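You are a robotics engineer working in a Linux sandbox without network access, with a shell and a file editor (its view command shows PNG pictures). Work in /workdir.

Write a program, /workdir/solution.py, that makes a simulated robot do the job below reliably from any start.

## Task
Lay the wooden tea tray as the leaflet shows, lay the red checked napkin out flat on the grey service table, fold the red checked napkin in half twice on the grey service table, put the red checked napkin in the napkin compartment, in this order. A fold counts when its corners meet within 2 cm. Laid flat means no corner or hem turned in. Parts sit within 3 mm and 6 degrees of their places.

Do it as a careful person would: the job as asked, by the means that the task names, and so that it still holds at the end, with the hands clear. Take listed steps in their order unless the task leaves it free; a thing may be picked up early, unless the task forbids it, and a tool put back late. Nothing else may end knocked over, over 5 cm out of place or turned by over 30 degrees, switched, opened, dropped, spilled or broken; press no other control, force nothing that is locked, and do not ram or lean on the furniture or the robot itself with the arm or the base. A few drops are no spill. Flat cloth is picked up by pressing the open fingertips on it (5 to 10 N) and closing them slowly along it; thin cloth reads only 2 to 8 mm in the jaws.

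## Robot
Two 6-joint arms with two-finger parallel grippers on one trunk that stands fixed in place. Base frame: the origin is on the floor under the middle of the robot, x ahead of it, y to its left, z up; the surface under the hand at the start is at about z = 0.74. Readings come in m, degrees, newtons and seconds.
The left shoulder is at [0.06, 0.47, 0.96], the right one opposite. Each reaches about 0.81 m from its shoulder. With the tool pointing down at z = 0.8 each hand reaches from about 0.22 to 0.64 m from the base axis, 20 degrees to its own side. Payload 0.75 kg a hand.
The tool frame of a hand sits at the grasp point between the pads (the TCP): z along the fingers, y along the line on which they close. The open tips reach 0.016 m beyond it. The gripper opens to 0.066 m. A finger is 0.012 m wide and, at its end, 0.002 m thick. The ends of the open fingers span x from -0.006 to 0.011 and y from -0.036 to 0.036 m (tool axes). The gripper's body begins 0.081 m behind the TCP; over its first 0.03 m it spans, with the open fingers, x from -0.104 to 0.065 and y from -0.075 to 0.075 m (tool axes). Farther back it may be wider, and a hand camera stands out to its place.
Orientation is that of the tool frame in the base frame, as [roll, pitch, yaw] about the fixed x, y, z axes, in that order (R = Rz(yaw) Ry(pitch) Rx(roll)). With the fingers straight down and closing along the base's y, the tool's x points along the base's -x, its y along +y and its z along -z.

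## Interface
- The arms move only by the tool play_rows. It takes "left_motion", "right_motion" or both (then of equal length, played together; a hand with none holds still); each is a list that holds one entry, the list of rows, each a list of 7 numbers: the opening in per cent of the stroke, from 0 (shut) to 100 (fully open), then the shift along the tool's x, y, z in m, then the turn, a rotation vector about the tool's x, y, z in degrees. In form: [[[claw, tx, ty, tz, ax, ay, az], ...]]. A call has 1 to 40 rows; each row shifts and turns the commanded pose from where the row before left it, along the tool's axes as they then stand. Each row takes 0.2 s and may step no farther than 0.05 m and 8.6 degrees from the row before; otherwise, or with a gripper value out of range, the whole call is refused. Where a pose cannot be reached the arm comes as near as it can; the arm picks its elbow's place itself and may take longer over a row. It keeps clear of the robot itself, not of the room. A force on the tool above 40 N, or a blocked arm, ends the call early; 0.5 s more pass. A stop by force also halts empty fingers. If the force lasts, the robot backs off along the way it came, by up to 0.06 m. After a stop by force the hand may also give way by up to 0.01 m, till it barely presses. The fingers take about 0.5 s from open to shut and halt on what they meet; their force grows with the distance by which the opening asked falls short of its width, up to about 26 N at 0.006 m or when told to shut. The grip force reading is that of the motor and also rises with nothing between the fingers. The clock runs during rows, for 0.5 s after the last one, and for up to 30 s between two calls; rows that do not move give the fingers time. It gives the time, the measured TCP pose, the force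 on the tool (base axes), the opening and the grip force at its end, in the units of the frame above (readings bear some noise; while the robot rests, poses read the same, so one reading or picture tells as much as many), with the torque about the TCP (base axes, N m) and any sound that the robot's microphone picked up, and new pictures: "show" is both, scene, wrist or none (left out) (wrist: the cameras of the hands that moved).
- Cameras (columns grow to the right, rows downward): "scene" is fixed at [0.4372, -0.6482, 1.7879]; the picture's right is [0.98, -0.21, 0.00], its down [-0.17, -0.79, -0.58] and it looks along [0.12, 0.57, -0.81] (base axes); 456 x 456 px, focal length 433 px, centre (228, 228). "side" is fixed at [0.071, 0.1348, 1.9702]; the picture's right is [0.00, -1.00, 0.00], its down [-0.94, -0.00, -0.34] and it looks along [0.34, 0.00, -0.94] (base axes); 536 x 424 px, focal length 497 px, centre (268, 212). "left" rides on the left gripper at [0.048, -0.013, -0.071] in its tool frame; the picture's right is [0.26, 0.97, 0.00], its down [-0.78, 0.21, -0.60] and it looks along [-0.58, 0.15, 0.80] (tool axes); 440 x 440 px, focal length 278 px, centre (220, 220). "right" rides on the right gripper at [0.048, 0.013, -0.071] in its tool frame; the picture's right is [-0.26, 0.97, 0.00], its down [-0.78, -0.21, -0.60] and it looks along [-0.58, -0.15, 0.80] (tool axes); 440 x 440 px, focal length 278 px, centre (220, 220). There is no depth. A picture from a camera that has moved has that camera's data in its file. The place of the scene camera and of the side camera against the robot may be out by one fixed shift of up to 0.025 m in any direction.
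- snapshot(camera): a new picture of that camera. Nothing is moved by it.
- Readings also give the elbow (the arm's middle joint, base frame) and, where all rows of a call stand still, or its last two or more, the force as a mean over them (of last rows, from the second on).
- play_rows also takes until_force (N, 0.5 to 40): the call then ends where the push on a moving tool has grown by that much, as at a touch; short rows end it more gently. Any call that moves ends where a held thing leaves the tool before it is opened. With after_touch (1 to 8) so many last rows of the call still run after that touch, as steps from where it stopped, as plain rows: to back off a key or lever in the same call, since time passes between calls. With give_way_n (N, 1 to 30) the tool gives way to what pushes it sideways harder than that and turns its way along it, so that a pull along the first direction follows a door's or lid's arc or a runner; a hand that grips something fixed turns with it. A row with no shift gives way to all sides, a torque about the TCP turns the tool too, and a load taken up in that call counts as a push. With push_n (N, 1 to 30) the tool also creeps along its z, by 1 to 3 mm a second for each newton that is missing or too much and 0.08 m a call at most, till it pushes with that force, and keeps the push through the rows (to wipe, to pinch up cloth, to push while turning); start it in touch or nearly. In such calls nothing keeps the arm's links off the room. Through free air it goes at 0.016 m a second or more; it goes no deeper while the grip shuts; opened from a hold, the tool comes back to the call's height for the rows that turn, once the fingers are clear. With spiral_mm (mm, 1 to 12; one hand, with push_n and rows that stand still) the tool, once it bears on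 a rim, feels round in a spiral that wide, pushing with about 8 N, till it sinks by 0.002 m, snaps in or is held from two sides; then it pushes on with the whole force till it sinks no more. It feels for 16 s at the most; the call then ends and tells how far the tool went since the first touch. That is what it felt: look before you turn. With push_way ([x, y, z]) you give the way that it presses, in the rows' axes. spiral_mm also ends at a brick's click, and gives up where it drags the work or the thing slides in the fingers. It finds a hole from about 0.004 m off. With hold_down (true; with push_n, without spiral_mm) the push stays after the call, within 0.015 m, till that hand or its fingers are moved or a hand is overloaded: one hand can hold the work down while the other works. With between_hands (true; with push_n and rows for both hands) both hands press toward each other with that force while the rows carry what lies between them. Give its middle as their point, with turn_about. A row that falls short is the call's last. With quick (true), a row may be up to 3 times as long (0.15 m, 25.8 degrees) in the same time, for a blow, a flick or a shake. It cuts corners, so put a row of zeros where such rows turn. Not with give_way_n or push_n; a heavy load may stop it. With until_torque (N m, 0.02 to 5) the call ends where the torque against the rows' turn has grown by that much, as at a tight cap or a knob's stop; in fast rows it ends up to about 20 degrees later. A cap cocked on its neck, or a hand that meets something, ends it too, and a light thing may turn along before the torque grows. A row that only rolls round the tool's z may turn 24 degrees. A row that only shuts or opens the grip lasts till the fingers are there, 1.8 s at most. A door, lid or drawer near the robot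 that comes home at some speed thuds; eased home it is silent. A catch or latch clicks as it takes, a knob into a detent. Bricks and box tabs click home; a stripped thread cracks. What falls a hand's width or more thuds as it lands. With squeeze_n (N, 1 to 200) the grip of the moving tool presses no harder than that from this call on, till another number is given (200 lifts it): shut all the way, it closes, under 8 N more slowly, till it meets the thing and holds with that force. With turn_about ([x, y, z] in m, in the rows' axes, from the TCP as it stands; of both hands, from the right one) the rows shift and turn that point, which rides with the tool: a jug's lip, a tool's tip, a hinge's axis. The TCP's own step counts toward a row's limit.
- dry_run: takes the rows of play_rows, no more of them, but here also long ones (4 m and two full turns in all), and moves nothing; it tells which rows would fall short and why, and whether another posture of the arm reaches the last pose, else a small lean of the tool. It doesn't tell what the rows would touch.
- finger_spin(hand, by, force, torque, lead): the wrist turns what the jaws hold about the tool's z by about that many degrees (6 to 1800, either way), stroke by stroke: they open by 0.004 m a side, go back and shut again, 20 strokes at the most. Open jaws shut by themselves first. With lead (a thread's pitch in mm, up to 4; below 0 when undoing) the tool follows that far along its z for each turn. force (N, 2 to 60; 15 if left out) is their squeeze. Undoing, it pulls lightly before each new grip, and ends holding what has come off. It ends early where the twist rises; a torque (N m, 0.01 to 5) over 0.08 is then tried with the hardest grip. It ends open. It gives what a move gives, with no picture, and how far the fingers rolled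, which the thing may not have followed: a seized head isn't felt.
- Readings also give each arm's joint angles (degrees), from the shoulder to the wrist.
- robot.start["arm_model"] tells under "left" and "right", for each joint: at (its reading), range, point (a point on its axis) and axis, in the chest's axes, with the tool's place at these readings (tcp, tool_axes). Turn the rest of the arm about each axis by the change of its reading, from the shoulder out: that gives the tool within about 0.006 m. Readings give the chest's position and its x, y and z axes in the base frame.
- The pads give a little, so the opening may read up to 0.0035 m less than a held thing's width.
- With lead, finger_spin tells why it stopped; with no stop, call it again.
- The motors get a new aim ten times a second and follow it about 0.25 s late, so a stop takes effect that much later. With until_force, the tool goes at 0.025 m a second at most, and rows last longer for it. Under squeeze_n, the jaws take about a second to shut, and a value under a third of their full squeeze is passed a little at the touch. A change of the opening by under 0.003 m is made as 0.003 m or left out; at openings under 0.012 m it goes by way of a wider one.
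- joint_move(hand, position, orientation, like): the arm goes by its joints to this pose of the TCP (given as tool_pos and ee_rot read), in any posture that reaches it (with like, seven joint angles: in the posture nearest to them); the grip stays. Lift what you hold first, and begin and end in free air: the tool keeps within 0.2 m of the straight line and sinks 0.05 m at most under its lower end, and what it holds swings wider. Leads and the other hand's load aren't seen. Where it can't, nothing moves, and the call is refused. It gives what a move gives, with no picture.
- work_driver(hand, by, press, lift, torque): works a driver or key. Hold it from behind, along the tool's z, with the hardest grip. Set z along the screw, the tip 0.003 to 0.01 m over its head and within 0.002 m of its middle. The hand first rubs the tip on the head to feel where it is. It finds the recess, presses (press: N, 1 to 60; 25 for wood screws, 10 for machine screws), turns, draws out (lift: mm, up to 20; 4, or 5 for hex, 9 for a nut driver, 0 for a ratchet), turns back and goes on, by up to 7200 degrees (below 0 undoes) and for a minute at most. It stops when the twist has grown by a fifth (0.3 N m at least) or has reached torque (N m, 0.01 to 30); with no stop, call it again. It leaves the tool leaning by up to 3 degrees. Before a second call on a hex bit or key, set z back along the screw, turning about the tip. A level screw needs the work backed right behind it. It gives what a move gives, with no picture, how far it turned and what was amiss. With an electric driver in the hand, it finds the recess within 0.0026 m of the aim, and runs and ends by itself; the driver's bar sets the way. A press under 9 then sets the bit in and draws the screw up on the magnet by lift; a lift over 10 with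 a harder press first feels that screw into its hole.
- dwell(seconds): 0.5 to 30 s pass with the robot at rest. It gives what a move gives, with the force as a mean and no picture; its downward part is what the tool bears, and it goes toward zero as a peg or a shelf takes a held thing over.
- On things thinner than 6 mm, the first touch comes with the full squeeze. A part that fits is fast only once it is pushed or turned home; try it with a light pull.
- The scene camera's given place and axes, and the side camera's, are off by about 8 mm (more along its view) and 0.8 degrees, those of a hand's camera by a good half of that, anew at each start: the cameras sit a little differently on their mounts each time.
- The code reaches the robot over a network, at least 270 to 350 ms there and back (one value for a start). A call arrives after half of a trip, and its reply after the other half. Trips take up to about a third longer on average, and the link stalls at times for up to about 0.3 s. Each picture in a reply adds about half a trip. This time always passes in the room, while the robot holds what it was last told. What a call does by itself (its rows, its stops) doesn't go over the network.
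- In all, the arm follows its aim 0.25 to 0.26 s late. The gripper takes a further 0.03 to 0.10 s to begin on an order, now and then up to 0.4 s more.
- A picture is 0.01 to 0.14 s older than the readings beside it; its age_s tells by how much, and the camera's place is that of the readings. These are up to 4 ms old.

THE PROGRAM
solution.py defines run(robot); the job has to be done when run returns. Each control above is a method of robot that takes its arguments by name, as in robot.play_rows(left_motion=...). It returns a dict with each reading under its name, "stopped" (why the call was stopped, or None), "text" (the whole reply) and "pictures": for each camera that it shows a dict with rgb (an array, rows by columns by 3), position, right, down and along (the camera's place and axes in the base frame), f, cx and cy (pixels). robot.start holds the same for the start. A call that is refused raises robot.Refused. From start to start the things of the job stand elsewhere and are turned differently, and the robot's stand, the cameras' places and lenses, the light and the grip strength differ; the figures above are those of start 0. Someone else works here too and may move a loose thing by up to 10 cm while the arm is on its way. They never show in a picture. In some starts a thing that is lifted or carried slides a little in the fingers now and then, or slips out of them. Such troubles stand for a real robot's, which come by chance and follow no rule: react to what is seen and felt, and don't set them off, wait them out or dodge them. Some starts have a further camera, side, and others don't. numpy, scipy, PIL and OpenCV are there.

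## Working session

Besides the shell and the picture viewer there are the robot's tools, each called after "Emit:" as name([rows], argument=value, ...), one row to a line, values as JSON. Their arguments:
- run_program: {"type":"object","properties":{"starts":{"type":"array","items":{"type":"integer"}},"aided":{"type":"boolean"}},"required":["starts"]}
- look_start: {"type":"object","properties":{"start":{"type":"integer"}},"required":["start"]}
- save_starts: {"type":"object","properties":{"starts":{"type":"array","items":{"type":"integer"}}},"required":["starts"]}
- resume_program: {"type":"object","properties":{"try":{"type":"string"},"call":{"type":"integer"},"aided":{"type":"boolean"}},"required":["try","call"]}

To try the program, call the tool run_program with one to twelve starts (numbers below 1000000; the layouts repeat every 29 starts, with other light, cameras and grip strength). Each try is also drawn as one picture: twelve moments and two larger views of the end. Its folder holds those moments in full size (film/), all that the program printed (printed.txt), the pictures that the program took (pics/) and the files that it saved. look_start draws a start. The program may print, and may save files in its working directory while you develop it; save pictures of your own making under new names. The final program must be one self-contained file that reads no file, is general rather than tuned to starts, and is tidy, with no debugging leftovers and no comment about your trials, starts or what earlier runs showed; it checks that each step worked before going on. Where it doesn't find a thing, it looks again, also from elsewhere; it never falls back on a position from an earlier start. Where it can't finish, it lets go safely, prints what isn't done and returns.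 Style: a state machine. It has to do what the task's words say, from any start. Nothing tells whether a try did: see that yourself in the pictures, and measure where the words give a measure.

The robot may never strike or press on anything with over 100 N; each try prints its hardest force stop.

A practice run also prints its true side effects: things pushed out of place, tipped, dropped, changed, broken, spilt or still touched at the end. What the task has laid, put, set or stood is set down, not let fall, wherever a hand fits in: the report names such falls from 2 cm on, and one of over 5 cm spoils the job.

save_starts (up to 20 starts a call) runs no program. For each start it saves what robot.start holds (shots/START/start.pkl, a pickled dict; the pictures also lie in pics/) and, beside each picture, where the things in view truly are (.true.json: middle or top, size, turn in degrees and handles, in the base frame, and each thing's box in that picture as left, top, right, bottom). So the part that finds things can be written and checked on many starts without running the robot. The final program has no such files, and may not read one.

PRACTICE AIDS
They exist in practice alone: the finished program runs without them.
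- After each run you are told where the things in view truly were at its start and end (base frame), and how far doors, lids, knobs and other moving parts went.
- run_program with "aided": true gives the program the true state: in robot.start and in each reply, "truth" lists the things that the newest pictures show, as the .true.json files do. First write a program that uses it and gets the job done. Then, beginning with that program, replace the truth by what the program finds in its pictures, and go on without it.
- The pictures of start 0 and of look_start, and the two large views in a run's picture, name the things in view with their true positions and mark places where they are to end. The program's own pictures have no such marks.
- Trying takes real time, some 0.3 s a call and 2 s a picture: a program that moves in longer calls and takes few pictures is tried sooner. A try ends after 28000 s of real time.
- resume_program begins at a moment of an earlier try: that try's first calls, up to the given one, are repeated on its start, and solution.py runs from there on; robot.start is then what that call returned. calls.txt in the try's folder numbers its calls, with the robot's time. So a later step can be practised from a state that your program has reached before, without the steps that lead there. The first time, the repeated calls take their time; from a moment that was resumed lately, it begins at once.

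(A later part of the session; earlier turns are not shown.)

```bash
cd /workdir/dev/src; cat a_base.py c_fingers.py d_arms.py f_napkin.py g_folding.py
```

```text
"""Lays the tea tray, folds the napkin twice and puts it in its compartment.

Lengths are in metres and angles in degrees, in the robot's base frame unless said otherwise.
"""
from collections import Counter
from dataclasses import dataclass, field, replace
from itertools import product

import cv2
import numpy as np
from scipy import ndimage
from scipy.optimize import least_squares
from scipy.spatial.transform import Rotation

HANDS = ("left", "right")
OTHER = dict(zip(HANDS, reversed(HANDS)))
UP = np.array([0.0, 0.0, 1.0])
TABLE_Z = 0.74


class Trouble(Exception):
    """A step did not work out; the state machine decides what follows."""


# ---------------------------------------------------------------- geometry

def turn(vector):
    return Rotation.from_rotvec(vector, degrees=True).as_matrix()


def turn_vector(matrix):
    return Rotation.from_matrix(matrix).as_rotvec(degrees=True)


def spin(angle):
    return turn(angle * UP)


def norm(vector):
    return float(np.linalg.norm(vector))


def unit(vector):
    return vector / np.maximum(np.linalg.norm(vector, axis=-1, keepdims=True), 1e-12)


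def wrap(angle, period=360.0):
    return (angle + period / 2) % period - period / 2


def bearing(vector):
    return float(np.degrees(np.arctan2(vector[1], vector[0])))


def heading(angle):
    a = np.radians(angle)
    return np.stack([np.cos(a), np.sin(a), 0 * a], -1)


def at_height(point, z):
    return np.array([point[0], point[1], z])


def level(vector):
    return at_height(vector, 0.0)


def tilt_between(a, b):
    """The shortest turn that takes direction a to direction b, as a rotation vector."""
    axis = np.cross(a, b)
    return unit(axis) * np.degrees(np.arctan2(norm(axis), a @ b))


@dataclass
class Pose:
    p: np.ndarray
    R: np.ndarray = field(default_factory=lambda: np.eye(3))

    def __matmul__(self, other):
        return Pose(self.p + self.R @ other.p, self.R @ other.R)

    def __call__(self, points):
        return self.p + np.asarray(points) @ self.R.T

    def inverse(self):
        return Pose(-self.R.T @ self.p, self.R.T)

    def shifted(self, by):
        return Pose(self.p + by, self.R)

    def raised(self, by):
        return self.shifted(by * UP)

    def turned(self, R, about):
        return Pose(about + R @ (self.p - about), R @ self.R)


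def upright(pose):
    return Pose(pose.p, spin(bearing(pose.R[:, 0])))


# ---------------------------------------------------------------- the hand as its camera sees it

FULL_OPENING = 0.066
TIP = np.array([0.003, 0.0, 0.015])     # middle between the finger ends, in the tool frame


def finger_outline(opening):
    """The straight silhouette edges near both finger ends, in the tool frame."""
    parts = []
    for side in (1, -1):
        def at(x, y, z):
            return x, side * (opening / 2 + y), z
        parts += [segment(at(0.0085, 0.0025, 0.014), at(0.0146, 0.0155, -0.016), (1, 0, 0), 1, count=20),
                  segment(at(-0.00185, 0.0001, 0.014), at(-0.01615, 0.004, -0.026), (0, -side, 0), 1, count=24),
                  segment(at(0.007, 0.0, 0.0151), at(-0.001, 0.0, 0.01495), (0, -side, 0), 1, count=8)]
    return sum(parts[1:], parts[0])


def hide_fingers(view, tool, opening):
    """Marks the parts of a hand camera's picture that the fingers cover."""
    mask = np.zeros(view.clear.shape, np.uint8)
    tip = [(0.0083, 0.0, 0.015), (0.0083, 0.0022, 0.015), (-0.0016, 0.0, 0.015), (-0.0016, 0.0022, 0.015)]
    shank = [(0.0185, 0.024, -0.035), (0.0185, 0.0, -0.035), (-0.025, 0.0065, -0.051), (-0.025, 0.03, -0.051)]
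    root = [(0.0185, 0.0, -0.029), (0.0185, 0.06, -0.029), (0.02, 0.0, -0.06), (-0.03, 0.008, -0.075),
            (-0.03, 0.06, -0.075), (0.02, 0.06, -0.06)]
    for side in (1, -1):
        for corners in (tip + shank, root):
            points = (np.array(corners) + [0, opening / 2, 0]) * [1, side, 1]
            hull = cv2.convexHull(np.round(view.project(tool(points))).astype(np.int32))
            cv2.fillConvexPoly(mask, hull, 1)
    view.clear = 1 - cv2.dilate(mask, np.ones((5, 5), np.uint8)).astype(np.float32)


def locate_camera(picture, given_mount, opening):
    """The true place of a hand camera in the tool frame, from where it sees the fingers."""
    view, outline, still = View(picture, given_mount), finger_outline(opening), Pose(np.zeros(3))
    smooth = cv2.GaussianBlur(view.channels[LIGHT], (0, 0), 1.5)
    normal = edge_profiles(view, outline, still, 1)[1]
    shifts = np.stack(np.meshgrid(*[np.arange(-0.012, 0.0121, 0.001)] * 3), -1).reshape(-1, 1, 3)
    pixels = view.project(outline.points + shifts)
    rise = np.clip(sample(smooth, pixels + normal) - sample(smooth, pixels - normal), -0.1, 0.1).sum(1)
    fit = fit_outline(view, lambda _: outline, Pose(shifts[np.argmax(rise), 0]),
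                      [0.004] * 3 + [0.4] * 3, (6, 4, 2, 2), still)
    return fit.pose.inverse() @ given_mount, fit.support


# ---------------------------------------------------------------- the arms

UPPER_ARM, FOREARM, HAND_LENGTH = 0.3059, 0.3, 0.2
SHOULDERS = {"left": np.array([0.06, 0.47, 0.96]), "right": np.array([0.06, -0.47, 0.96])}
DOWN = np.diag([-1.0, 1.0, -1.0])
TRAVEL_HEIGHT = TABLE_Z + 0.135
PARKED = {"left": Pose(np.array([0.32, 0.42, 0.96]), DOWN), "right": Pose(np.array([0.30, -0.40, 0.96]), DOWN)}
ROW_LIMITS = (0.0495, 8.5)
TOOL_IN_WRIST = np.array([[0.0, 0.0, 1.0], [0.0, 1.0, 0.0], [-1.0, 0.0, 0.0]])


def joints_of(hand, pose):
    """Waist, upper arm elevation, elbow bend, forearm roll, wrist pitch and wrist roll for a tool pose."""
    wrist = pose.p - HAND_LENGTH * pose.R[:, 2] - SHOULDERS[hand]
    span = min(norm(wrist), UPPER_ARM + FOREARM - 1e-4)
    elevation = np.degrees(np.arcsin(unit(wrist)[2])
                           + np.arccos((UPPER_ARM ** 2 + span ** 2 - FOREARM ** 2) / (2 * UPPER_ARM * span)))
    bend = np.degrees(np.arccos((span ** 2 - UPPER_ARM ** 2 - FOREARM ** 2) / (2 * UPPER_ARM * FOREARM)))
    forearm = spin(bearing(wrist)) @ turn([0, bend - elevation, 0])
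    wrist_angles = Rotation.from_matrix(forearm.T @ pose.R @ TOOL_IN_WRIST.T).as_euler("XYX", degrees=True)
    return np.r_[bearing(wrist), elevation, bend, wrist_angles]


def pose_of(hand, joints):
    waist, elevation, bend = joints[:3]
    upper = spin(waist) @ turn([0, -elevation, 0])
    forearm = upper @ turn([0, bend, 0])
    R = forearm @ Rotation.from_euler("XYX", joints[3:], degrees=True).as_matrix() @ TOOL_IN_WRIST
    return Pose(SHOULDERS[hand] + UPPER_ARM * upper[:, 0] + FOREARM * forearm[:, 0] + HAND_LENGTH * R[:, 2], R)


def within_reach(hand, pose):
    """Whether the arm takes this pose with some room left in every joint."""
    waist, elevation, bend, roll, pitch, wrist_roll = joints_of(hand, pose)
    return (abs(waist) < 110 and 12 < elevation < 125 and 27 < bend < 150
            and abs(roll) < 100 and 18 < pitch < 119 and abs(wrist_roll) < 165)


def joint_lag(joints, direction):
    """How far the command has to lead the joints against sag and friction, by the way each last moved."""
    lever = np.cos(np.radians(joints[1]))
    friction = np.array([0.1, 0.39 + 0.55 * lever, 0.34, 0.15, 0.17, 0.1])
    return np.array([0, lever, 0, 0, 0, 0]) + friction * direction


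def hand_axes(hand, point, lean=0.0, roll=0.0):
    """Fingers down, leaning away from the shoulder towards a point, rolled about their own axis."""
    return spin(bearing(point - SHOULDERS[hand])) @ turn([0, -lean, 0]) @ spin(roll) @ DOWN


def between(hand, start, end, share):
    """A pose on the straight way between two; wide turns go the way round that the wrist allows."""
    point, change = start.p + share * (end.p - start.p), turn_vector(end.R @ start.R.T)
    first, last = joints_of(hand, start), joints_of(hand, end)
    if norm(change) > 60 or abs(last[5] - first[5]) > 120:
        return Pose(point, pose_of(hand, first + share * (last - first)).R)
    return Pose(point, turn(share * change) @ start.R)


def fine_enough(poses, step, angle):
    return all(norm(b.p - a.p) <= step and norm(turn_vector(b.R @ a.R.T)) <= angle for a, b in zip(poses, poses[1:]))


class Arm:
    """One arm: its latest readings, its calibration and the state of its joints' friction."""

    def __init__(self, hand, start):
        self.hand = hand
        self.offsets, self.shift = np.zeros(6), np.zeros(3)
        self.direction = np.zeros(6)
        self.claw = FULL_OPENING
        self.read(start)
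        given = self.reading.inverse() @ View(start["pictures"][hand]).camera
        self.given_mount = self.mount = Pose(given.p, turn(turn_vector(given.R)))

    def read(self, reply):
        angles = Rotation.from_euler("xyz", reply[self.hand + "_ee_rot"], degrees=True)
        self.reading = Pose(np.array(reply[self.hand + "_tool_pos"], float), angles.as_matrix())
        self.opening = reply[self.hand + "_grip_width"]
        self.squeeze = reply[self.hand + "_finger_force"]
        self.force = np.array(reply[self.hand + "_wrist_force"], float)

    def pose_at(self, joints):
        return pose_of(self.hand, joints + self.offsets).shifted(self.shift)

    @property
    def pose(self):
        return self.pose_at(joints_of(self.hand, self.reading))

    def view(self, picture):
        view = View(picture, self.pose @ self.mount)
        hide_fingers(view, self.pose, self.opening)
        return view

    def rows(self, poses, opening):
        """The rows that take the tool through these true poses, and the joints' direction after each."""
        joints, direction = joints_of(self.hand, self.reading), self.direction
        command = pose_of(self.hand, joints + joint_lag(joints, direction))
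        rows, directions = [], []
        for pose in poses:
            wanted = joints_of(self.hand, pose.shifted(-self.shift)) - self.offsets
            direction, joints = np.clip(direction + (wanted - joints) / 0.06, -1, 1), wanted
            following = pose_of(self.hand, joints + joint_lag(joints, direction))
            step, command = command.inverse() @ following, following
            rows.append([100 * opening / FULL_OPENING, *step.p, *turn_vector(step.R)])
            directions.append(direction)
        return np.round(rows, 6), directions


class Rig:
    """The two arms and the calls that move them. Poses are true poses of the tool, by hand."""

    def __init__(self, robot):
        self.robot = robot
        self.arms = {hand: Arm(hand, robot.start) for hand in HANDS}
        self.views = {}

    def __getitem__(self, hand):
        return self.arms[hand]

    def play(self, rows, show=False, **options):
        """Plays rows by hand; gives the reason if the call was stopped."""
        motions = {hand + "_motion": [np.asarray(rows[hand], float).tolist()] for hand in rows}
        reply = self.robot.play_rows(**motions, show="wrist" if show else "none", **options)
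        for arm in self.arms.values():
            arm.read(reply)
        for hand in rows:
            self[hand].claw = rows[hand][-1][0] / 100 * FULL_OPENING
        self.views = {hand: self[hand].view(picture) for hand, picture in reply["pictures"].items()}
        return reply["stopped"]

    def plan_rows(self, paths, opening, step, rest, pace):
        poses = {hand: [self[hand].pose] for hand in paths}
        for leg in zip(*paths.values()):
            count = 1
            while True:
                legs = {hand: [between(hand, poses[hand][-1], end, share) for share in np.linspace(0, 1, count + 1)]
                        for hand, end in zip(paths, leg)}
                if count > 120 or all(fine_enough(part, pace * step, pace * 7) for part in legs.values()):
                    break
                count += 1 + count // 4
            for hand in paths:
                poses[hand] += legs[hand][1:]
        return {hand: self[hand].rows(route[1:] + rest * route[-1:], self[hand].claw if opening is None else opening)
                for hand, route in poses.items()}

    def follow(self, paths, opening=None, step=0.03, rest=0, show=False, **options):
        """Takes the hands through their lists of poses in step with each other."""
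        for pace in (1.0, 0.75, 0.5):
            plans = self.plan_rows(paths, opening, step, rest, pace)
            steps = np.concatenate([rows for rows, _ in plans.values()])[:, 1:].reshape(-1, 2, 3)
            if np.all(np.linalg.norm(steps, axis=2) < ROW_LIMITS):
                break
        total = len(steps) // len(paths)
        for part in np.array_split(np.arange(total), -(-total // 40)):
            stopped = self.play({hand: plans[hand][0][part] for hand in paths}, show and part[-1] == total - 1, **options)
            for hand in paths:
                self[hand].direction = plans[hand][1][part[-1]]
            if stopped:
                return stopped
        return None

    def go(self, hand, *poses, **options):
        return self.follow({hand: poses}, **options)

    def travel(self, hand, pose, **options):
        """Goes to a pose by a way that is high enough to pass over all that stands on the table."""
        ends = (self[hand].pose, pose)
        if norm(level(pose.p - ends[0].p)) > 0.02 or norm(turn_vector(pose.R @ ends[0].R.T)) > 10:
            ends = [end.raised(max(TRAVEL_HEIGHT - end.p[2], 0.0)) for end in ends]
        stops = [stop for stop, same in zip(ends, (self[hand].pose, pose)) if stop.p[2] > same.p[2] + 0.002]
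        stopped = self.go(hand, *stops, pose, step=0.04, **options)
        if stopped:
            raise Trouble(f"the {hand} hand was stopped on its way: {stopped}")

    def park(self, hand):
        if norm(self[hand].pose.p - PARKED[hand].p) > 0.03:
            self.travel(hand, PARKED[hand], opening=FULL_OPENING)

    def settle(self, goals, within=0.001, tries=5, **options):
        """Repeats a move until the readings agree with the goals."""
        for _ in range(tries):
            away = {hand: [goal] for hand, goal in goals.items() if norm(self[hand].pose.p - goal.p) > within
                    or norm(turn_vector(self[hand].pose.R @ goal.R.T)) > 500 * within}
            if not away or self.follow(away, rest=1, **options):
                return

    def grip(self, hands, opening, rows=3, **options):
        """Opens or shuts the fingers evenly over so many rows, with the hands at rest."""
        ramps = {hand: np.linspace(self[hand].claw, opening, rows + 1)[1:] for hand in hands}
        return self.play({hand: [[100 * width / FULL_OPENING] + 6 * [0] for width in ramp]
                          for hand, ramp in ramps.items()}, **options)

    def look(self, hand):
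        return self[hand].view(self.robot.snapshot(camera=hand)["pictures"][hand])


# ---------------------------------------------------------------- seeing the napkin

NAPKIN_SIDE = 0.322


def disc(radius):
    size = 2 * int(round(radius)) + 1
    return cv2.getStructuringElement(cv2.MORPH_ELLIPSE, (size, size))


def largest_patch(mask):
    labels, count = ndimage.label(mask)
    if count == 0:
        return mask.astype(bool)
    return labels == 1 + np.argmax(np.bincount(labels.ravel())[1:])


def red_and_pale(view, plan, clear):
    """Two maps over a plan, each 1 at its threshold: the napkin's red checks, and its pale stripes and hem."""
    smooth = np.log(cv2.GaussianBlur(view.rgb.astype(np.float32), (0, 0), 0.8) + 4)
    pixels = view.project(plan.points)
    colour = np.dstack([sample(smooth[..., k], pixels) for k in range(3)])
    r, g, b = np.moveaxis(colour, 2, 0)
    rough = ((r - g) - 1.5 * np.maximum(g - b, 0) > 0.3) & clear
    gap = plan.cell * ndimage.distance_transform_edt(~(rough | ((r - b > 0.35) & clear)))
    around = (gap > 0.015) & (gap < 0.05) & clear
    table = np.median(colour[around], 0) if around.any() else np.full(3, np.median(g))
    r, g, b = np.moveaxis(colour - table, 2, 0)
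    return ((r - g) - 2 * np.maximum(g - b, 0)) / 0.35, (r + (r - g) - 2 * np.maximum(g - b - 0.1, 0)) / 0.35


class Cloth:
    """The napkin's footprint on a level plane round a point, put together from one or more pictures."""

    def __init__(self, views, near, span=0.36, z=TABLE_Z + 0.001):
        self.plan = plan = Plan(near[:2] - span, near[:2] + span, 0.0015, z)
        weight, red, pale = 1e-6, 0.0, 0.0
        for view in views:
            sight, clear = plan.points - view.camera.p, plan.laid(view, view.clear) > 0.99
            share = clear * (-sight[..., 2] / np.sum(sight ** 2, -1) ** 1.5) ** 2
            maps = np.clip(red_and_pale(view, plan, clear), -1, 2)
            weight, red, pale = weight + share, red + share * maps[0], pale + share * maps[1]
        self.seen, self.red, self.pale = weight > 1e-3, red / weight, pale / weight
        checks = cv2.morphologyEx((self.red > 1).astype(np.uint8), cv2.MORPH_OPEN, disc(1))
        core = largest_patch(cv2.morphologyEx(checks, cv2.MORPH_CLOSE, disc(7)))
        border = (ndimage.distance_transform_edt(~core) < 0.02 / plan.cell) & (self.pale > 1)
        whole = cv2.morphologyEx((core | border).astype(np.uint8), cv2.MORPH_CLOSE, disc(2))
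        self.mask = ndimage.binary_fill_holes(largest_patch(cv2.morphologyEx(whole, cv2.MORPH_OPEN, disc(2))))
        self.area = self.mask.sum() * plan.cell ** 2
        if self.area < 0.001:
            raise Trouble("the napkin is not in sight")
        contour = max(cv2.findContours(self.mask.astype(np.uint8), cv2.RETR_EXTERNAL, cv2.CHAIN_APPROX_NONE)[0], key=len)
        self.rim = plan.at(contour[:, 0, ::-1])
        self.centre = plan.points[self.mask].mean(0)
        self.yaw = wrap(cv2.minAreaRect(self.rim[:, :2].astype(np.float32))[2], 90)
        self.corners = np.array([self.corner(self.yaw + diagonal) for diagonal in (45, 135, 225, 315)])

    def corner(self, diagonal):
        """Where the two stretches of the rim meet that run up to its farthest point along a bearing."""
        tip = self.rim[np.argmax(self.rim @ heading(diagonal))]
        away = self.rim - tip
        distance, side = np.linalg.norm(away, axis=1), away @ heading(diagonal + 90)
        normals, offsets = [], []
        for sign in (1, -1):
            points = self.rim[(distance > 0.008) & (distance < 0.05) & (sign * side > 0), :2]
            if len(points) < 5:
                return tip
            normal = np.linalg.svd(points - points.mean(0), full_matrices=False)[2][1]
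            normals.append(normal)
            offsets.append(normal @ points.mean(0))
        crossing = at_height(np.linalg.lstsq(np.array(normals), np.array(offsets), rcond=None)[0], tip[2])
        return crossing if norm(crossing - tip) < 0.01 else tip

    def edge(self, start, way, breadth=0.025):
        """How far the cloth reaches from a point along a direction, and how wide a red strip runs along it there.

        The strip is the lower of two layers, showing beyond the pale hem of the upper one.
        """
        steps = np.arange(-0.08, 0.4, 0.0005)
        across = np.linspace(-breadth, breadth, 21)[:, None, None] * np.cross(UP, way)
        cells = self.plan.cells(start + steps[:, None] * way + across)[..., ::-1]
        inside = sample(self.mask.astype(np.float32), cells) > 0.5
        lines, last = np.arange(len(cells)), np.max(np.arange(len(steps)) * inside, 1)
        beyond = cells[lines, np.minimum(last + 10, len(steps) - 1)]
        lines = lines[(last > 50) & (sample(self.seen.astype(np.float32), beyond) > 0.99)]
        if len(lines) < 4:
            raise Trouble("an edge of the napkin is hidden")
        inward = np.median(sample(self.red, cells[lines[:, None], last[lines, None] - np.arange(6, 50)]), 0)
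        hem = inward < 0.6 * np.maximum.accumulate(np.maximum(inward, 1.5))
        return float(np.median(steps[last[lines]])), 0.0005 * (6 + np.argmax(np.r_[hem, True]))


# ---------------------------------------------------------------- handling the napkin

def facing(forward, lean):
    """Tool axes with the camera behind, the fingers leaning forward, and the jaws closing across that."""
    return spin(forward) @ turn([0, -lean, 0]) @ DOWN


def toe(axes):
    """The point between the finger ends that meets the table first, in the tool frame."""
    return TIP - [0.005 * np.clip(axes[2, 0] / 0.1, -1, 1), 0, 0]


def standing_on(point, axes):
    return Pose(point - axes @ toe(axes), axes)


@dataclass
class Span:
    """Both hands on one line over the table, the left one ahead along its bearing, the jaws closing across it."""
    centre: np.ndarray
    bearing: float
    length: float
    leans: tuple
    cameras_inward: tuple = (False, False)

    def outward(self, hand):
        return heading(self.bearing) * (1 if hand == "left" else -1)

    def end(self, hand, height=0.0):
        return at_height(self.centre + self.length / 2 * self.outward(hand), TABLE_Z + height)

    def through(self, left, right):
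        return replace(self, centre=(left + right) / 2, bearing=bearing(left - right), length=norm(level(left - right)))

    def upright(self, hand, height=0.0):
        """A hand's pose at its end of the line, with both fingertips equally high."""
        index, outward = HANDS.index(hand), self.outward(hand)
        lean = self.leans[index]
        return standing_on(self.end(hand, height), facing(bearing(outward), -lean) if self.cameras_inward[index]
                           else facing(bearing(-outward), lean))

    def pose(self, hand, height):
        """The same, rolled about the line no more than the hand's reach demands."""
        upright = self.upright(hand, height)
        rolled = (upright.turned(turn(roll * self.outward(hand)), self.end(hand, height))
                  for roll in sorted(range(-55, 56), key=abs))
        return next((pose for pose in rolled if within_reach(hand, pose)), upright)

    def poses(self, height):
        return {hand: self.pose(hand, height) for hand in HANDS}


def press_down(rig, goals, opening, push):
    """Sets the open fingertips on the cloth, both of a hand equally; gives the options that keep them pressed."""
    rig.settle({hand: goal.raised(0.014) for hand, goal in goals.items()}, within=0.0015, tries=2)
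    paths = {}
    for hand, goal in goals.items():
        outward = unit(level(goal.p - SHOULDERS[hand]))
        braced = goal.turned(turn(0.8 * np.cross(UP, outward)), goal(TIP))
        paths[hand] = [goal.raised(0.006), braced.shifted(-0.003 * outward - 0.004 * UP)]
    rig.follow(paths, step=0.005, rest=1)
    pressed = {"push_n": push, "push_way": unit(sum(-goal.R[2] for goal in goals.values())).tolist()}
    rig.grip(goals, opening, 3, **pressed)
    level_fingers(rig, goals, pressed)
    return pressed


def level_fingers(rig, goals, pressed):
    """Rocks the pressed hands until the line between the fingertips slopes as in the goal poses."""
    for _ in range(2):
        errors = {hand: turn_vector(goals[hand].R @ rig[hand].pose.R.T) @ unit(np.cross(goals[hand].R[:, 1], UP))
                  for hand in goals}
        if max(map(abs, errors.values())) < 0.25:
            return
        rows = {}
        for hand, error in errors.items():
            axes, claw = rig[hand].pose.R, 100 * rig[hand].claw / FULL_OPENING
            roll = axes.T @ unit(np.cross(axes[:, 1], UP)) * (error + 0.2 * np.sign(error)) * (abs(error) >= 0.25)
            rows[hand] = [[claw, *(TIP - turn(roll) @ TIP), *roll]] + 2 * [[claw] + 6 * [0]]
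        rig.play(rows, **pressed)


def gather(rig, hands, pressed, pinned=None):
    """Shuts the pressed fingers slowly; with `pinned`, the finger on that side stays where it is."""
    rows = {}
    for hand in hands:
        widths = np.r_[np.linspace(rig[hand].claw, 0.0125, 9), 0.004, 0.004]
        toward = np.zeros(3) if pinned is None else rig[hand].pose.R.T @ pinned
        rows[hand] = [[100 * after / FULL_OPENING * (after > 0.01), *toward * (before - after) / 2, 0, 0, 0]
                      for before, after in zip(widths, widths[1:])]
        rig[hand].direction[1] = -1
    rig.play(rows, **pressed)


def look_at_edges(rig, span, opening):
    """Hovers low over both ends of a span; gives for each the cloth's edge and the breadth of its bare lower layer."""
    rig.follow({hand: [span.pose(hand, 0.12), span.pose(hand, 0.055)] for hand in HANDS}, opening, rest=1, show=True)
    found, views = {}, dict(rig.views)
    for hand in HANDS:
        end, outward, pictures = span.end(hand), span.outward(hand), [views[hand]]
        for aside in (0.025, -0.025, None):
            try:
                reach, strip = Cloth(pictures, end, 0.1).edge(end, outward, 0.018)
                break
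            except Trouble:
                if aside is None:
                    raise
                rig.go(hand, span.pose(hand, 0.08).shifted(aside * outward), rest=1, show=True)
                pictures.append(rig.views[hand])
        found[hand] = end + reach * outward, strip
    return found


def lay_down(rig, span, way, travel):
    """Draws the hanging napkin along the table until the hands arrive at the span, and lets go of it."""
    stations = [replace(span, centre=span.centre - share * travel * way).poses(height)
                for share, height in ((1, 0.152), (0.67, 0.125), (0.42, 0.085), (0.17, 0.035), (0, 0.012))]
    rig.follow({hand: [stations[0][hand]] for hand in HANDS}, step=0.02, rest=2)
    rig.follow({hand: [station[hand] for station in stations[1:]] for hand in HANDS}, step=0.02, rest=1)
    held = {hand: rig[hand].opening for hand in HANDS}
    rig.grip(HANDS, 0.022, 1)
    rig.follow({hand: [stations[-1][hand].shifted(ahead * way + up * UP)
                       for ahead, up in ((0.012, 0.006), (0.03, 0.025), (0.02, 0.13))] for hand in HANDS}, step=0.012)
    return held
```

```bash
cd /workdir; for s in 8 9 15 17 21 25 37 38 44 46 50 54; do echo "== $s"; grep -v -e Traceback -e '^  File' -e '^    ' runs/024_start$s/out.txt | cut -c1-170; done
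```

```text
== 8
left (0.012, 8) comb 0 w 0.046 deeper 0 pin 0.02 tray [ 0.387 -0.305  0.74 ]
  F1 land -1,1 w 23 23
F1 low    0-3 -9,4    1-2 -2,4    z 1,2,1,1 top 26 open 0.49 w 23 23 t36
F1 done   0-3 -8,4    1-2 -2,4    z 1,2,1,1 top 14 open 0.53 w 660 658 t43
  F2 strip 12 leans (4, 16) land -3,0 3,0 shut 2,0 0,1 w 72 40 len 150
hang      0-3 -1,10   1-2 0,5     2-3 -30,-15 max 40 z 17,11,7,12 top 173 open 0.1 w 70 40 t79
F2 lay0   0-3 0,10    1-2 -5,12   2-3 -13,-38 max 50 z 1,1,1,1 top 30 open 0.27 w 18 42 t84
F2 lay1   0-3 -2,15   1-2 -6,13   2-3 -12,-37 max 53 z 1,1,1,1 top 28 open 0.27 w 18 46 t93
  ! F2 lay1 44  ['left hand n: row 2 (row 2: joint 2 at its end (1 is at the shoulder); short']
F2 done   0-3 2,17    1-2 -5,12   2-3 -13,-37 max 56 z 1,1,1,1 top 29 open 0.29 w 655 657 t103
C shut    0-3 1,17    1-2 -6,12   2-3 -12,-39 max 57 z 1,1,1,1 top 38 open 0.28 w 655 86 t121
  take lean 0 ['2'] w 86 27
C lift    0-3 1,18    1-2 -5,12   2-3 -15,-37 max 57 z 1,1,1,1 top 57 open 0.27 w 655 27 t124
C low     0-3 0,19    1-2 -5,14   2-3 -6,-41  max 60 z 7,7,8,7 top 56 open 0.27 w 655 29 t130
C done    0-3 -1,19   1-2 -5,14   2-3 -6,-41  max 60 z 7,7,7,7 top 39 open 0.28 w 655 660 t140
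  in box 12,-5
== 9
left (0.006, 0) comb 0 w 0.046 deeper 0.003 pin 0.02 tray [ 0.437 -0.254  0.74 ]
  F1 land -1,2 w 12 20
F1 low    0-3 -6,6    1-2 -4,7    z 1,2,1,1 top 29 open 0.49 w 12 20 t35
F1 done   0-3 -6,6    1-2 -4,7    z 1,2,1,1 top 15 open 0.53 w 656 656 t42
  ! pinch2 18 stopped in row 5 (right hand): the held thing left the tool; the commanded pose  []
  F2 strip 14 leans (4, 20) land 0,3 -2,1 shut -4,0 6,-1 w 16 0 len 139
lib.Trouble: no pinch
== 15
left (0.012, 8) comb 0.022 w 0.046 deeper 0.003 pin 0.02 tray [ 0.437 -0.256  0.74 ]
  F1 land 1,1 w 22 19
F1 low    0-3 -9,3    1-2 -2,3    z 1,2,1,1 top 30 open 0.49 w 22 19 t35
F1 done   0-3 -9,4    1-2 -3,4    z 1,2,1,1 top 14 open 0.53 w 659 656 t44
  F2 strip 14 leans (4, 20) land -1,1 shut -3,-1 5,-1 w 16 22 len 140
hang      0-3 -1,16   1-2 0,-7    2-3 -30,0   max 38 z 14,7,4,10 top 179 open 0.11 w 16 22 t74
F2 lay0   0-3 -2,18   1-2 -17,-2  2-3 -1,-4   max 29 z 1,0,1,2 top 40 open 0.24 w 16 22 t79
F2 lay1   0-3 -2,20   1-2 -10,-16 2-3 0,2     max 35 z 1,1,1,2 top 37 open 0.24 w 16 22 t88
F2 done   0-3 0,20    1-2 -10,-17 2-3 0,2     max 36 z 1,1,1,2 top 32 open 0.26 w 656 659 t100
C shut    0-3 -6,20   1-2 -10,-17 2-3 -1,2    max 35 z 1,1,1,2 top 26 open 0.25 w 656 64 t118
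  take lean 0 ['0'] w 64 16
C lift    0-3 -5,20   1-2 -10,-16 2-3 -1,2    max 35 z 1,1,1,2 top 37 open 0.25 w 656 16 t120
C low     0-3 -14,23  1-2 -8,-15  2-3 0,2     max 36 z 7,7,7,9 top 31 open 0.28 w 656 16 t125
C done    0-3 -15,24  1-2 -8,-15  2-3 -1,2    max 37 z 7,7,7,9 top 25 open 0.29 w 656 659 t135
  in box -2,9
== 17
left (0.006, 0) comb 0.022 w 0.046 deeper 0 pin 0.02 tray [ 0.439 -0.253  0.74 ]
  F1 land 0,1 w 22 20
F1 low    0-3 -5,7    1-2 -1,7    z 1,2,1,1 top 30 open 0.49 w 22 20 t35
F1 done   0-3 -4,7    1-2 -2,7    z 1,2,1,1 top 16 open 0.54 w 658 661 t44
  F2 strip 15 leans (4, 16) land 1,0 shut -1,0 -3,-1 w 17 0 len 152
lib.Trouble: no pinch
== 21
left (0.012, 8) comb 0 w 0.046 deeper 0.003 pin 0.026 tray [ 0.439 -0.256  0.74 ]
  F1 land 0,2 w 19 19
F1 low    0-3 -12,6   1-2 -10,5   z 1,1,1,1 top 33 open 0.47 w 19 19 t32
F1 done   0-3 -12,6   1-2 -11,5   z 1,1,1,1 top 17 open 0.53 w 656 659 t38
  ! pinch2 14 stopped in row 5 (right hand): the held thing left the tool; the commanded pose  []
  F2 strip 6 leans (4, 18) land 0,1 shut -4,-1 2,3 w 16 3 len 140
lib.Trouble: no pinch
== 25
left (0.006, 0) comb 0 w 0.046 deeper 0.003 pin 0.026 tray [ 0.437 -0.258  0.74 ]
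  F1 land -1,1 w 21 24
F1 low    0-3 -5,7    1-2 -1,8    z 1,2,1,1 top 30 open 0.51 w 21 24 t36
F1 done   0-3 -4,7    1-2 -2,8    z 1,2,1,1 top 15 open 0.53 w 657 660 t43
  F2 strip 15 leans (4, 20) land 1,2 shut -1,-2 6,0 w 9 21 len 135
hang      0-3 -10,8   1-2 -33,-11 2-3 -23,-20 max 65 z 50,29,21,38 top 177 open 0.13 w 9 21 t84
F2 lay0   0-3 -19,15  1-2 -25,-74 2-3 -6,8    max 82 z 1,1,1,2 top 35 open 0.23 w 9 21 t88
F2 lay1   0-3 -21,17  1-2 -22,-72 2-3 -7,11   max 78 z 1,1,1,2 top 34 open 0.23 w 9 21 t98
F2 done   0-3 -21,17  1-2 -22,-72 2-3 -7,11   max 78 z 1,1,1,2 top 33 open 0.24 w 660 660 t110
C shut    0-3 -29,12  1-2 -24,-71 2-3 -6,10   max 75 z 1,0,1,2 top 48 open 0.21 w 660 66 t126
  take lean 8 ['0'] w 66 24
C lift    0-3 -41,14  1-2 -27,-70 2-3 -5,11   max 75 z 1,1,1,2 top 45 open 0.22 w 660 24 t128
C low     0-3 -34,44  1-2 6,2     2-3 4,24    max 56 z 7,7,10,11 top 44 open 0.26 w 660 30 t135
C done    0-3 -33,45  1-2 6,2     2-3 2,24    max 56 z 7,7,10,11 top 32 open 0.28 w 660 660 t145
  in box -4,11
== 37
left (0.012, 8) comb 0.022 w 0.056 deeper 0 pin 0.026 tray [ 0.388 -0.305  0.74 ]
  F1 land -1,1 w 16 19
F1 low    0-3 8,13    1-2 -4,13   z 1,2,1,1 top 29 open 0.51 w 16 19 t35
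F1 done   0-3 8,13    1-2 -3,13   z 1,2,1,1 top 19 open 0.53 w 656 659 t45
  F2 strip 18 leans (8, 16) land 1,0 shut 2,-1 1,1 w 29 80 len 142
hang      0-3 44,79   1-2 70,76   2-3 -33,-3  max 116 z 30,27,1,1 top 181 open 0.12 w 29 13 t80
F2 lay0   0-3 -39,111 1-2 -10,78  2-3 -33,21  max 118 z 1,1,1,3 top 37 open 0.27 w 29 13 t85
F2 lay1   0-3 -37,120 1-2 -58,112 2-3 2,7     max 132 z 1,1,1,15 top 40 open 0.28 w 29 13 t95
  ! F2 lay1 44  ['left hand n: row 3 (row 3: joint 2 at its end (1 is at the shoulder); short']
F2 done   0-3 -36,119 1-2 -58,111 2-3 2,8     max 132 z 1,1,1,15 top 33 open 0.3 w 659 656 t106
C shut    0-3 -45,115 1-2 -65,110 2-3 3,4     max 131 z 1,1,1,15 top 39 open 0.28 w 659 74 t124
  take lean 0 ['1'] w 74 22
C lift    0-3 -47,116 1-2 -70,116 2-3 9,-3    max 135 z 1,1,1,15 top 59 open 0.27 w 659 22 t126
C low     0-3 -39,121 1-2 -59,124 2-3 15,-14  max 148 z 7,7,37,25 top 57 open 0.3 w 659 22 t133
C done    0-3 -40,122 1-2 -58,123 2-3 14,-13  max 149 z 7,7,38,25 top 41 open 0.32 w 659 659 t143
  in box 12,10
== 38
left (0.006, 0) comb 0.022 w 0.056 deeper 0.003 pin 0.026 tray [ 0.439 -0.255  0.74 ]
  F1 land -1,1 w 22 22
F1 low    0-3 -7,5    1-2 3,4     z 1,2,1,1 top 28 open 0.5 w 22 23 t37
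F1 done   0-3 -7,5    1-2 3,4     z 1,2,1,1 top 15 open 0.54 w 655 660 t46
  F2 strip 16 leans (4, 22) land 1,1 shut -2,-2 5,-1 w 17 24 len 133
hang      0-3 -3,11   1-2 0,-12   2-3 -37,-10 max 48 z 21,11,15,16 top 171 open 0.11 w 17 22 t85
F2 lay0   0-3 1,10    1-2 -2,-11  2-3 -5,-24  max 46 z 1,0,1,1 top 37 open 0.26 w 17 24 t90
F2 lay1   0-3 1,8     1-2 -2,-20  2-3 -2,-17  max 45 z 1,1,1,1 top 41 open 0.26 w 17 23 t99
  ! F2 lay1 43  ['left hand n: row 10 (row 10: the arm is stretched; short by 0.007 m and 0.0']
F2 done   0-3 1,8     1-2 -2,-20  2-3 -3,-17  max 45 z 1,0,1,1 top 34 open 0.27 w 659 660 t111
C shut    0-3 -3,9    1-2 -3,-18  2-3 -2,-15  max 42 z 1,1,1,1 top 35 open 0.24 w 659 50 t128
  take lean 0 ['0'] w 50 38
C lift    0-3 -7,8    1-2 -5,-17  2-3 -2,-14  max 39 z 1,1,1,1 top 45 open 0.24 w 659 38 t130
C low     0-3 -14,6   1-2 -1,-15  2-3 -1,-12  max 35 z 7,7,7,7 top 44 open 0.24 w 659 25 t136
C done    0-3 -11,6   1-2 -1,-15  2-3 -2,-12  max 34 z 7,7,7,7 top 42 open 0.26 w 659 658 t145
  in box 5,-1
== 44
left (0.012, 8) comb 0 w 0.056 deeper 0.003 pin 0.032 tray [ 0.438 -0.257  0.74 ]
  F1 land 0,1 w 18 19
F1 low    0-3 -11,7   1-2 -9,5    z 1,1,1,1 top 27 open 0.49 w 18 19 t35
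F1 done   0-3 -11,7   1-2 -9,5    z 1,1,1,1 top 18 open 0.52 w 655 655 t42
  F2 strip 8 leans (4, 20) land 1,2 shut -1,0 4,2 w 24 21 len 137
hang      0-3 5,25    1-2 3,7     2-3 -22,15  max 32 z 22,20,9,11 top 174 open 0.09 w 24 21 t78
F2 lay0   0-3 2,18    1-2 -24,13  2-3 -5,16   max 41 z 1,1,1,1 top 35 open 0.24 w 24 19 t83
F2 lay1   0-3 -1,22   1-2 -20,5   2-3 -2,14   max 29 z 1,1,1,2 top 30 open 0.24 w 24 19 t92
F2 done   0-3 -2,23   1-2 -20,5   2-3 -1,14   max 28 z 1,1,1,2 top 24 open 0.26 w 660 657 t110
C shut    0-3 -5,21   1-2 -22,2   2-3 -2,13   max 28 z 1,1,1,2 top 28 open 0.24 w 660 25 t128
  take lean 0 ['2'] w 25 25
C lift    0-3 -6,23   1-2 -22,3   2-3 3,12    max 24 z 1,1,1,3 top 40 open 0.25 w 660 25 t131
C low     0-3 -3,24   1-2 -17,6   2-3 18,5    max 28 z 7,7,7,9 top 44 open 0.26 w 660 25 t137
C done    0-3 -2,24   1-2 -17,6   2-3 18,5    max 28 z 7,7,7,9 top 34 open 0.28 w 660 660 t152
  in box 1,6
== 46
left (0.006, 0) comb 0 w 0.056 deeper 0 pin 0.032 tray [ 0.44  -0.254  0.74 ]
  F1 land 1,0 w 14 19
F1 low    0-3 -5,7    1-2 -4,6    z 1,2,1,1 top 34 open 0.49 w 14 19 t31
F1 done   0-3 -5,7    1-2 -3,6    z 1,2,1,1 top 15 open 0.53 w 658 660 t39
  F2 strip 14 leans (4, 16) land 1,-1 shut -2,-1 3,-2 w 16 17 len 148
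hang      0-3 2,10    1-2 -5,-2   2-3 -36,-13 max 51 z 24,13,15,25 top 174 open 0.11 w 16 16 t70
F2 lay0   0-3 6,7     1-2 -4,-2   2-3 -6,-18  max 31 z 1,0,1,1 top 33 open 0.24 w 16 16 t75
F2 lay1   0-3 4,9     1-2 -4,-4   2-3 -14,-5  max 28 z 1,0,1,1 top 35 open 0.24 w 16 16 t85
  ! F2 lay1 44  ['left hand n: row 3 (row 3: joint 2 at its end (1 is at the shoulder); short']
F2 done   0-3 5,12    1-2 -4,-4   2-3 -14,-7  max 33 z 1,0,1,1 top 38 open 0.26 w 658 656 t95
C shut    0-3 0,12    1-2 -4,-4   2-3 -14,-8  max 30 z 1,0,1,1 top 38 open 0.24 w 658 37 t112
  take lean 0 ['0'] w 37 31
C lift    0-3 0,13    1-2 -3,-4   2-3 -10,-9  max 29 z 1,0,1,2 top 59 open 0.24 w 658 31 t115
C low     0-3 1,13    1-2 1,-3    2-3 -4,-9   max 25 z 7,7,7,8 top 51 open 0.24 w 658 32 t121
C done    0-3 1,13    1-2 1,-3    2-3 -4,-9   max 25 z 7,7,7,8 top 37 open 0.27 w 658 660 t131
  in box 3,-10
== 50
left (0.012, 8) comb 0.022 w 0.056 deeper 0.003 pin 0.032 tray [ 0.44  -0.257  0.74 ]
  F1 land 2,1 w 18 24
F1 low    0-3 -6,10   1-2 -7,7    z 1,1,1,1 top 28 open 0.5 w 18 24 t34
F1 done   0-3 -5,9    1-2 -8,8    z 1,1,1,1 top 17 open 0.53 w 656 660 t43
  F2 strip 8 leans (4, 20) land -2,-1 shut -4,3 2,5 w 16 40 len 137
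hang      0-3 10,11   1-2 0,5     2-3 -13,-15 max 36 z 24,19,14,18 top 176 open 0.1 w 16 38 t83
F2 lay0   0-3 0,12    1-2 -14,13  2-3 -3,-19  max 31 z 1,1,1,1 top 36 open 0.26 w 16 38 t88
F2 lay1   0-3 0,12    1-2 -8,3    2-3 -4,-21  max 33 z 1,1,1,1 top 34 open 0.27 w 16 36 t98
F2 done   0-3 0,12    1-2 -8,3    2-3 -4,-19  max 31 z 1,1,1,1 top 28 open 0.28 w 660 656 t110
C shut    0-3 -1,13   1-2 -7,3    2-3 -3,-20  max 33 z 1,1,1,1 top 32 open 0.27 w 660 70 t128
  take lean 0 ['-2'] w 70 28
C lift    0-3 -9,25   1-2 -7,3    2-3 -2,-19  max 45 z 1,1,1,1 top 47 open 0.26 w 660 28 t130
C low     0-3 -11,17  1-2 -1,3    2-3 0,-20   max 41 z 20,7,7,7 top 45 open 0.26 w 660 28 t136
C done    0-3 -11,17  1-2 -1,3    2-3 0,-20   max 41 z 20,7,7,7 top 37 open 0.28 w 660 656 t146
  in box -3,-1
== 54
left (0.006, 0) comb 0.022 w 0.056 deeper 0.003 pin 0.032 tray [ 0.437 -0.259  0.74 ]
  F1 land 0,-2 w 18 23
F1 low    0-3 -5,5    1-2 0,6     z 1,2,1,1 top 29 open 0.5 w 18 23 t35
F1 done   0-3 -5,5    1-2 -1,6    z 1,2,1,1 top 15 open 0.53 w 660 660 t45
  F2 strip 15 leans (4, 20) land -1,1 shut -2,1 3,-1 w 81 23 len 138
hang      0-3 1,1     1-2 -19,-2  2-3 -8,-11  max 40 z 16,8,1,34 top 173 open 0.09 w 78 23 t84
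F2 lay0   0-3 19,-4   1-2 -31,11  2-3 32,-19  max 37 z 1,1,1,1 top 38 open 0.26 w 81 23 t88
F2 lay1   0-3 21,-2   1-2 -18,5   2-3 33,-17  max 37 z 1,1,1,1 top 30 open 0.26 w 39 23 t98
F2 done   0-3 18,0    1-2 -18,5   2-3 33,-17  max 37 z 1,1,1,1 top 24 open 0.28 w 655 658 t110
C shut    0-3 11,3    1-2 -18,5   2-3 33,-17  max 37 z 1,1,1,1 top 31 open 0.26 w 655 26 t132
  take lean 0 ['0'] w 26 23
C lift    0-3 10,3    1-2 -19,6   2-3 33,-17  max 37 z 1,1,1,1 top 50 open 0.26 w 655 23 t134
C low     0-3 6,3     1-2 -20,1   2-3 36,-7   max 37 z 8,7,7,7 top 47 open 0.26 w 655 23 t140
C done    0-3 6,3     1-2 -19,1   2-3 35,-7   max 36 z 8,7,7,7 top 35 open 0.28 w 655 655 t150
  in box -9,12
```

```bash
cd /workdir/dev; cat show.py common.py harness.py
```

```text
"""show.py RUN cam tag1,tag2 starts... : sheet of snapshots"""
import sys
from common import *
run,cam,tags=sys.argv[1:4]; ims=[]; lab=[]; tags=tags.split(',')
for s in sys.argv[4:]:
    L=readlog(f'{run}_start{s}')
    for t in tags:
        c=cam
        if ':' in t: c,t=t.split(':')
        k=-1
        if '#' in t: t,k=t.split('#'); k=int(k)
        es=[e for e in L if e['tag']==t and c in e['pictures']]
        if not es: ims.append(np.zeros((10,10,3),np.uint8)); lab.append(''); continue
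        p=es[min(k,len(es)-1)]['pictures'][c]
        if c=='side': im=ortho(p,.17,.66,-.19,.39,.745,.0018)
        elif c=='scene':
            u=proj(p,[.42,.07,.8]); d=np.linalg.norm(p['position']-[.42,.07,.8]); h=p['f']*.27/d; im=crop(p['rgb'],u,h,150/h)[0]
        else: im=cv2.resize(p['rgb'],(300,300),interpolation=cv2.INTER_AREA)
        ims.append(np.clip(im*(110/max(im.mean(),40))**.7,0,255).astype(np.uint8)); lab.append(f'{s} {t}')
sheet(ims,len(tags) if len(tags)>2 else 4 if len(tags)==2 else 5,'/workdir/view/a.png',lab)
import pickle, json, glob, os, numpy as np, cv2
from PIL import Image, ImageDraw
def load(s):
    return pickle.load(open(f'/workdir/shots/{s}/start.pkl','rb'))
def truth(s):
    d={}
    for f in glob.glob(f'/workdir/shots/{s}/pics/*.true.json'):
        for t in json.load(open(f))['things']: d[t['name']]=t
    return d
def sheet(ims, cols, path, labels=None, scale=1):
    ims=[np.asarray(i) for i in ims]
    ims=[np.dstack([i]*3) if i.ndim==2 else i for i in ims]
    if scale!=1: ims=[cv2.resize(i,None,fx=scale,fy=scale,interpolation=cv2.INTER_CUBIC if scale>1 else cv2.INTER_AREA) for i in ims]
    h=max(i.shape[0] for i in ims); w=max(i.shape[1] for i in ims)
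    rows=(len(ims)+cols-1)//cols
    S=np.zeros((rows*h,cols*w,3),np.uint8)
    for k,i in enumerate(ims):
        r,c=divmod(k,cols); S[r*h:r*h+i.shape[0],c*w:c*w+i.shape[1]]=i
        if labels: cv2.putText(S,str(labels[k]),(c*w+4,r*h+16),0,0.55,(255,255,0),1,cv2.LINE_AA)
    Image.fromarray(S).save(path)
def proj(p,X):
    d=np.asarray(X,float)-p['position']; z=d@p['along']
    return np.stack([p['cx']+p['f']*(d@p['right'])/z,p['cy']+p['f']*(d@p['down'])/z],-1)
def back(p,uv,z):
    uv=np.asarray(uv,float)
    d=np.asarray(p['along'])+((uv[...,0:1]-p['cx'])*p['right']+(uv[...,1:2]-p['cy'])*p['down'])/p['f']
    return p['position']+d*((z-p['position'][2])/d[...,2:3])
def circ(c,r,z,n=64):
    a=np.linspace(0,2*np.pi,n,endpoint=False); return np.stack([c[0]+r*np.cos(a),c[1]+r*np.sin(a),np.full(n,z)],1)
def crop(im,c,h,k,gain=1.0):
    M=np.array([[k,0,(h-c[0])*k],[0,k,(h-c[1])*k]],float)
    o=cv2.warpAffine(im,M,(int(2*h*k),int(2*h*k)),flags=cv2.INTER_CUBIC)
    return np.clip(o*gain,0,255).astype(np.uint8),(lambda uv:(np.asarray(uv)-c+h)*k)
def dots(im,uv,col=(255,255,0),r=1):
    for u in np.asarray(uv).reshape(-1,2):
        if np.all(np.abs(u)<1e4): cv2.circle(im,(int(round(u[0]*16)),int(round(u[1]*16))),r*16,col,-1,cv2.LINE_AA,4)
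def ortho(p,x0,x1,y0,y1,z,res=0.001):
    """rows: x falling, columns: y falling (as the robot sees it)"""
    X,Y=np.meshgrid(np.arange(x1,x0,-res),np.arange(y1,y0,-res),indexing='ij')
    uv=proj(p,np.stack([X,Y,np.full_like(X,z)],-1)).astype(np.float32)
    return cv2.remap(p['rgb'],uv[...,0]-0.5,uv[...,1]-0.5,cv2.INTER_CUBIC)
def readlog(path):
    path=sorted(glob.glob(path if path.startswith('/') else '/workdir/runs/'+path))[-1]
    L=pickle.load(open(path+'/log.pkl','rb'))
    for e in L:
        for p in e['pictures'].values(): p['rgb']=cv2.imdecode(p.pop('png'),1)
    return L
np.set_printoptions(precision=4,suppress=True,linewidth=200)
from scipy.spatial.transform import Rotation as _Rot
def views(L,lib,h):
    """calibrated views of a log: [(entry, View, tool)]"""
    Pose,View=lib['Pose'],lib['View']
    tool=lambda e:Pose(np.array(e[h+'_tool_pos']),_Rot.from_euler('xyz',e[h+'_ee_rot'],degrees=True).as_matrix())
    es=[e for e in L if h in e['pictures']]
    best=None
    for e in [e for e in es if e[h+'_grip_width']>.0655][:4]:
        m=tool(e).inverse()@View(e['pictures'][h]).camera; m.R=_Rot.from_matrix(m.R).as_matrix()
        r=lib['locate_camera'](e['pictures'][h],m,0.066)
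        if best is None or r[1]>best[1]: best=r
    out=[]
    for e in es:
        v=View(e['pictures'][h],tool(e)@best[0]); lib['hide_fingers'](v,tool(e),e[h+'_grip_width']); out.append((e,v,tool(e)))
    return out
def truths(L):
    T={}
    for e in L:
        for t in e.get('truth',[]): T[t['name']]=t
        e['T']=dict(T)
    for e in L: e['T']={**T,**e['T']}
def draw(v,pts,k=1,gain=1.3,c=None,h=220,mask=False):
    im=v.rgb.copy()
    if mask: im[...,2]=np.where(v.clear<.5,np.maximum(im[...,2],90),im[...,2])
    im,T=crop(im,np.array([220,220]) if c is None else c,h,k,gain)
    for P,col in zip(pts,[(255,255,0),(0,255,255),(255,0,255),(0,255,0)]*5): dots(im,T(v.project(P)),col)
    return im
def scatter(x,y,c=None,w=260,h=220,title=''):
    im=np.full((h,w,3),255,np.uint8); x=np.asarray(x,float); y=np.asarray(y,float); c=np.zeros(len(x),int) if c is None else np.asarray(c,int)
    x0,x1,y0,y1=x.min(),x.max(),y.min(),y.max(); U=lambda a:10+(a-x0)/(x1-x0+1e-12)*(w-20); V=lambda b:h-16-(b-y0)/(y1-y0+1e-12)*(h-36)
    cv2.line(im,(0,int(V(0))),(w,int(V(0))),(200,200,200)); cv2.line(im,(int(np.clip(U(0),-9,w+9)),0),(int(np.clip(U(0),-9,w+9)),h),(200,200,200))
    for a,b,k in zip(x,y,c): cv2.circle(im,(int(U(a)),int(V(b))),1,[(220,0,0),(0,0,220),(0,160,0),(200,0,200),(0,0,0)][k%5],-1)
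    cv2.putText(im,'%s y %.3g..%.3g'%(title,y0,y1),(2,12),0,.4,(0,0,0)); cv2.putText(im,'x %.3g..%.3g'%(x0,x1),(2,h-3),0,.4,(0,0,0)); cv2.rectangle(im,(0,0),(w-1,h-1),(0,0,0))
    return im
def rig_of(L,lib):
    class R_: pass
    r=R_(); r.start=L[0]
    if 'left' not in L[0]['pictures'] or 'right' not in L[0]['pictures']:
        r.start=dict(L[0],pictures={h:next(e for e in L if h in e['pictures'])['pictures'][h] for h in('left','right')})
    rig=lib['Rig'](r); ns=[e['notes'] for e in L if 'cal' in e.get('notes',{})]
    if ns:
        for h in ('left','right'): a=rig[h]; a.offsets,a.shift,p,R=ns[-1]['cal'][h]; a.mount=lib['Pose'](p,R)
        rig.tray=lib['Pose'](*ns[-1]['tray'])
    return rig
"""Development only: records every reply of the robot."""
import pickle, time, sys, traceback, numpy as np, cv2
class Rec:
    def __init__(s,robot):
        s._r=robot; s.truth={}; s.fresh={}; s.start=robot.start; s.Refused=robot.Refused; s.log=[]; s.tag='start'; s.n=0; s.last=robot.start
        s._add('start',{},robot.start,0)
    def _add(s,name,kw,r,dt):
        e={k:v for k,v in r.items() if k!='pictures'}
        e['pictures']={c:dict({k:v for k,v in p.items() if k!='rgb'},png=cv2.imencode('.png',p['rgb'],[cv2.IMWRITE_PNG_COMPRESSION,1])[1]) for c,p in r.get('pictures',{}).items()}
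        e.update(call=name,kw=kw,tag=s.tag,real=dt,n=s.n)
        if name=='snapshot':
            for k,v in s.last.items():
                if k not in e: e[k]=v
        else: s.last={k:v for k,v in r.items() if k not in('pictures','truth')}
        if 'truth' in r: s.truth={**s.truth,**{t['name']:t for t in r['truth']}}; s.fresh={t['name']:t for t in r['truth']}
        s.log.append(e)
    def note(s,**kw): s.log[-1].setdefault('notes',{}).update(kw)
    def __getattr__(s,name):
        f=getattr(s._r,name)
        def g(**kw):
            t=time.time(); r=f(**kw); s.n+=1; s._add(name,kw,r,time.time()-t); return r
        return g
    def save(s): pickle.dump(s.log,open('log.pkl','wb'))
def wrap(fn):
    def run(robot):
        r=Rec(robot); out=sys.stdout; f=open('out.txt','w'); sys.stdout=f; t=time.time()
        try: fn(r)
        except Exception: traceback.print_exc(file=f); traceback.print_exc(file=out)
        finally:
            sys.stdout=out; f.close(); r.save()
            L=open('out.txt').read().strip().split('\n'); print(L[-1][:200],'| real %.0f'%(time.time()-t))
    return run
```

```bash
cd /workdir/dev; python3 show.py 024 scene "F1 done,hang#0,F2 lay0,F2 done,C done" 15 38 44 46 50
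```

```text
(no output)
```

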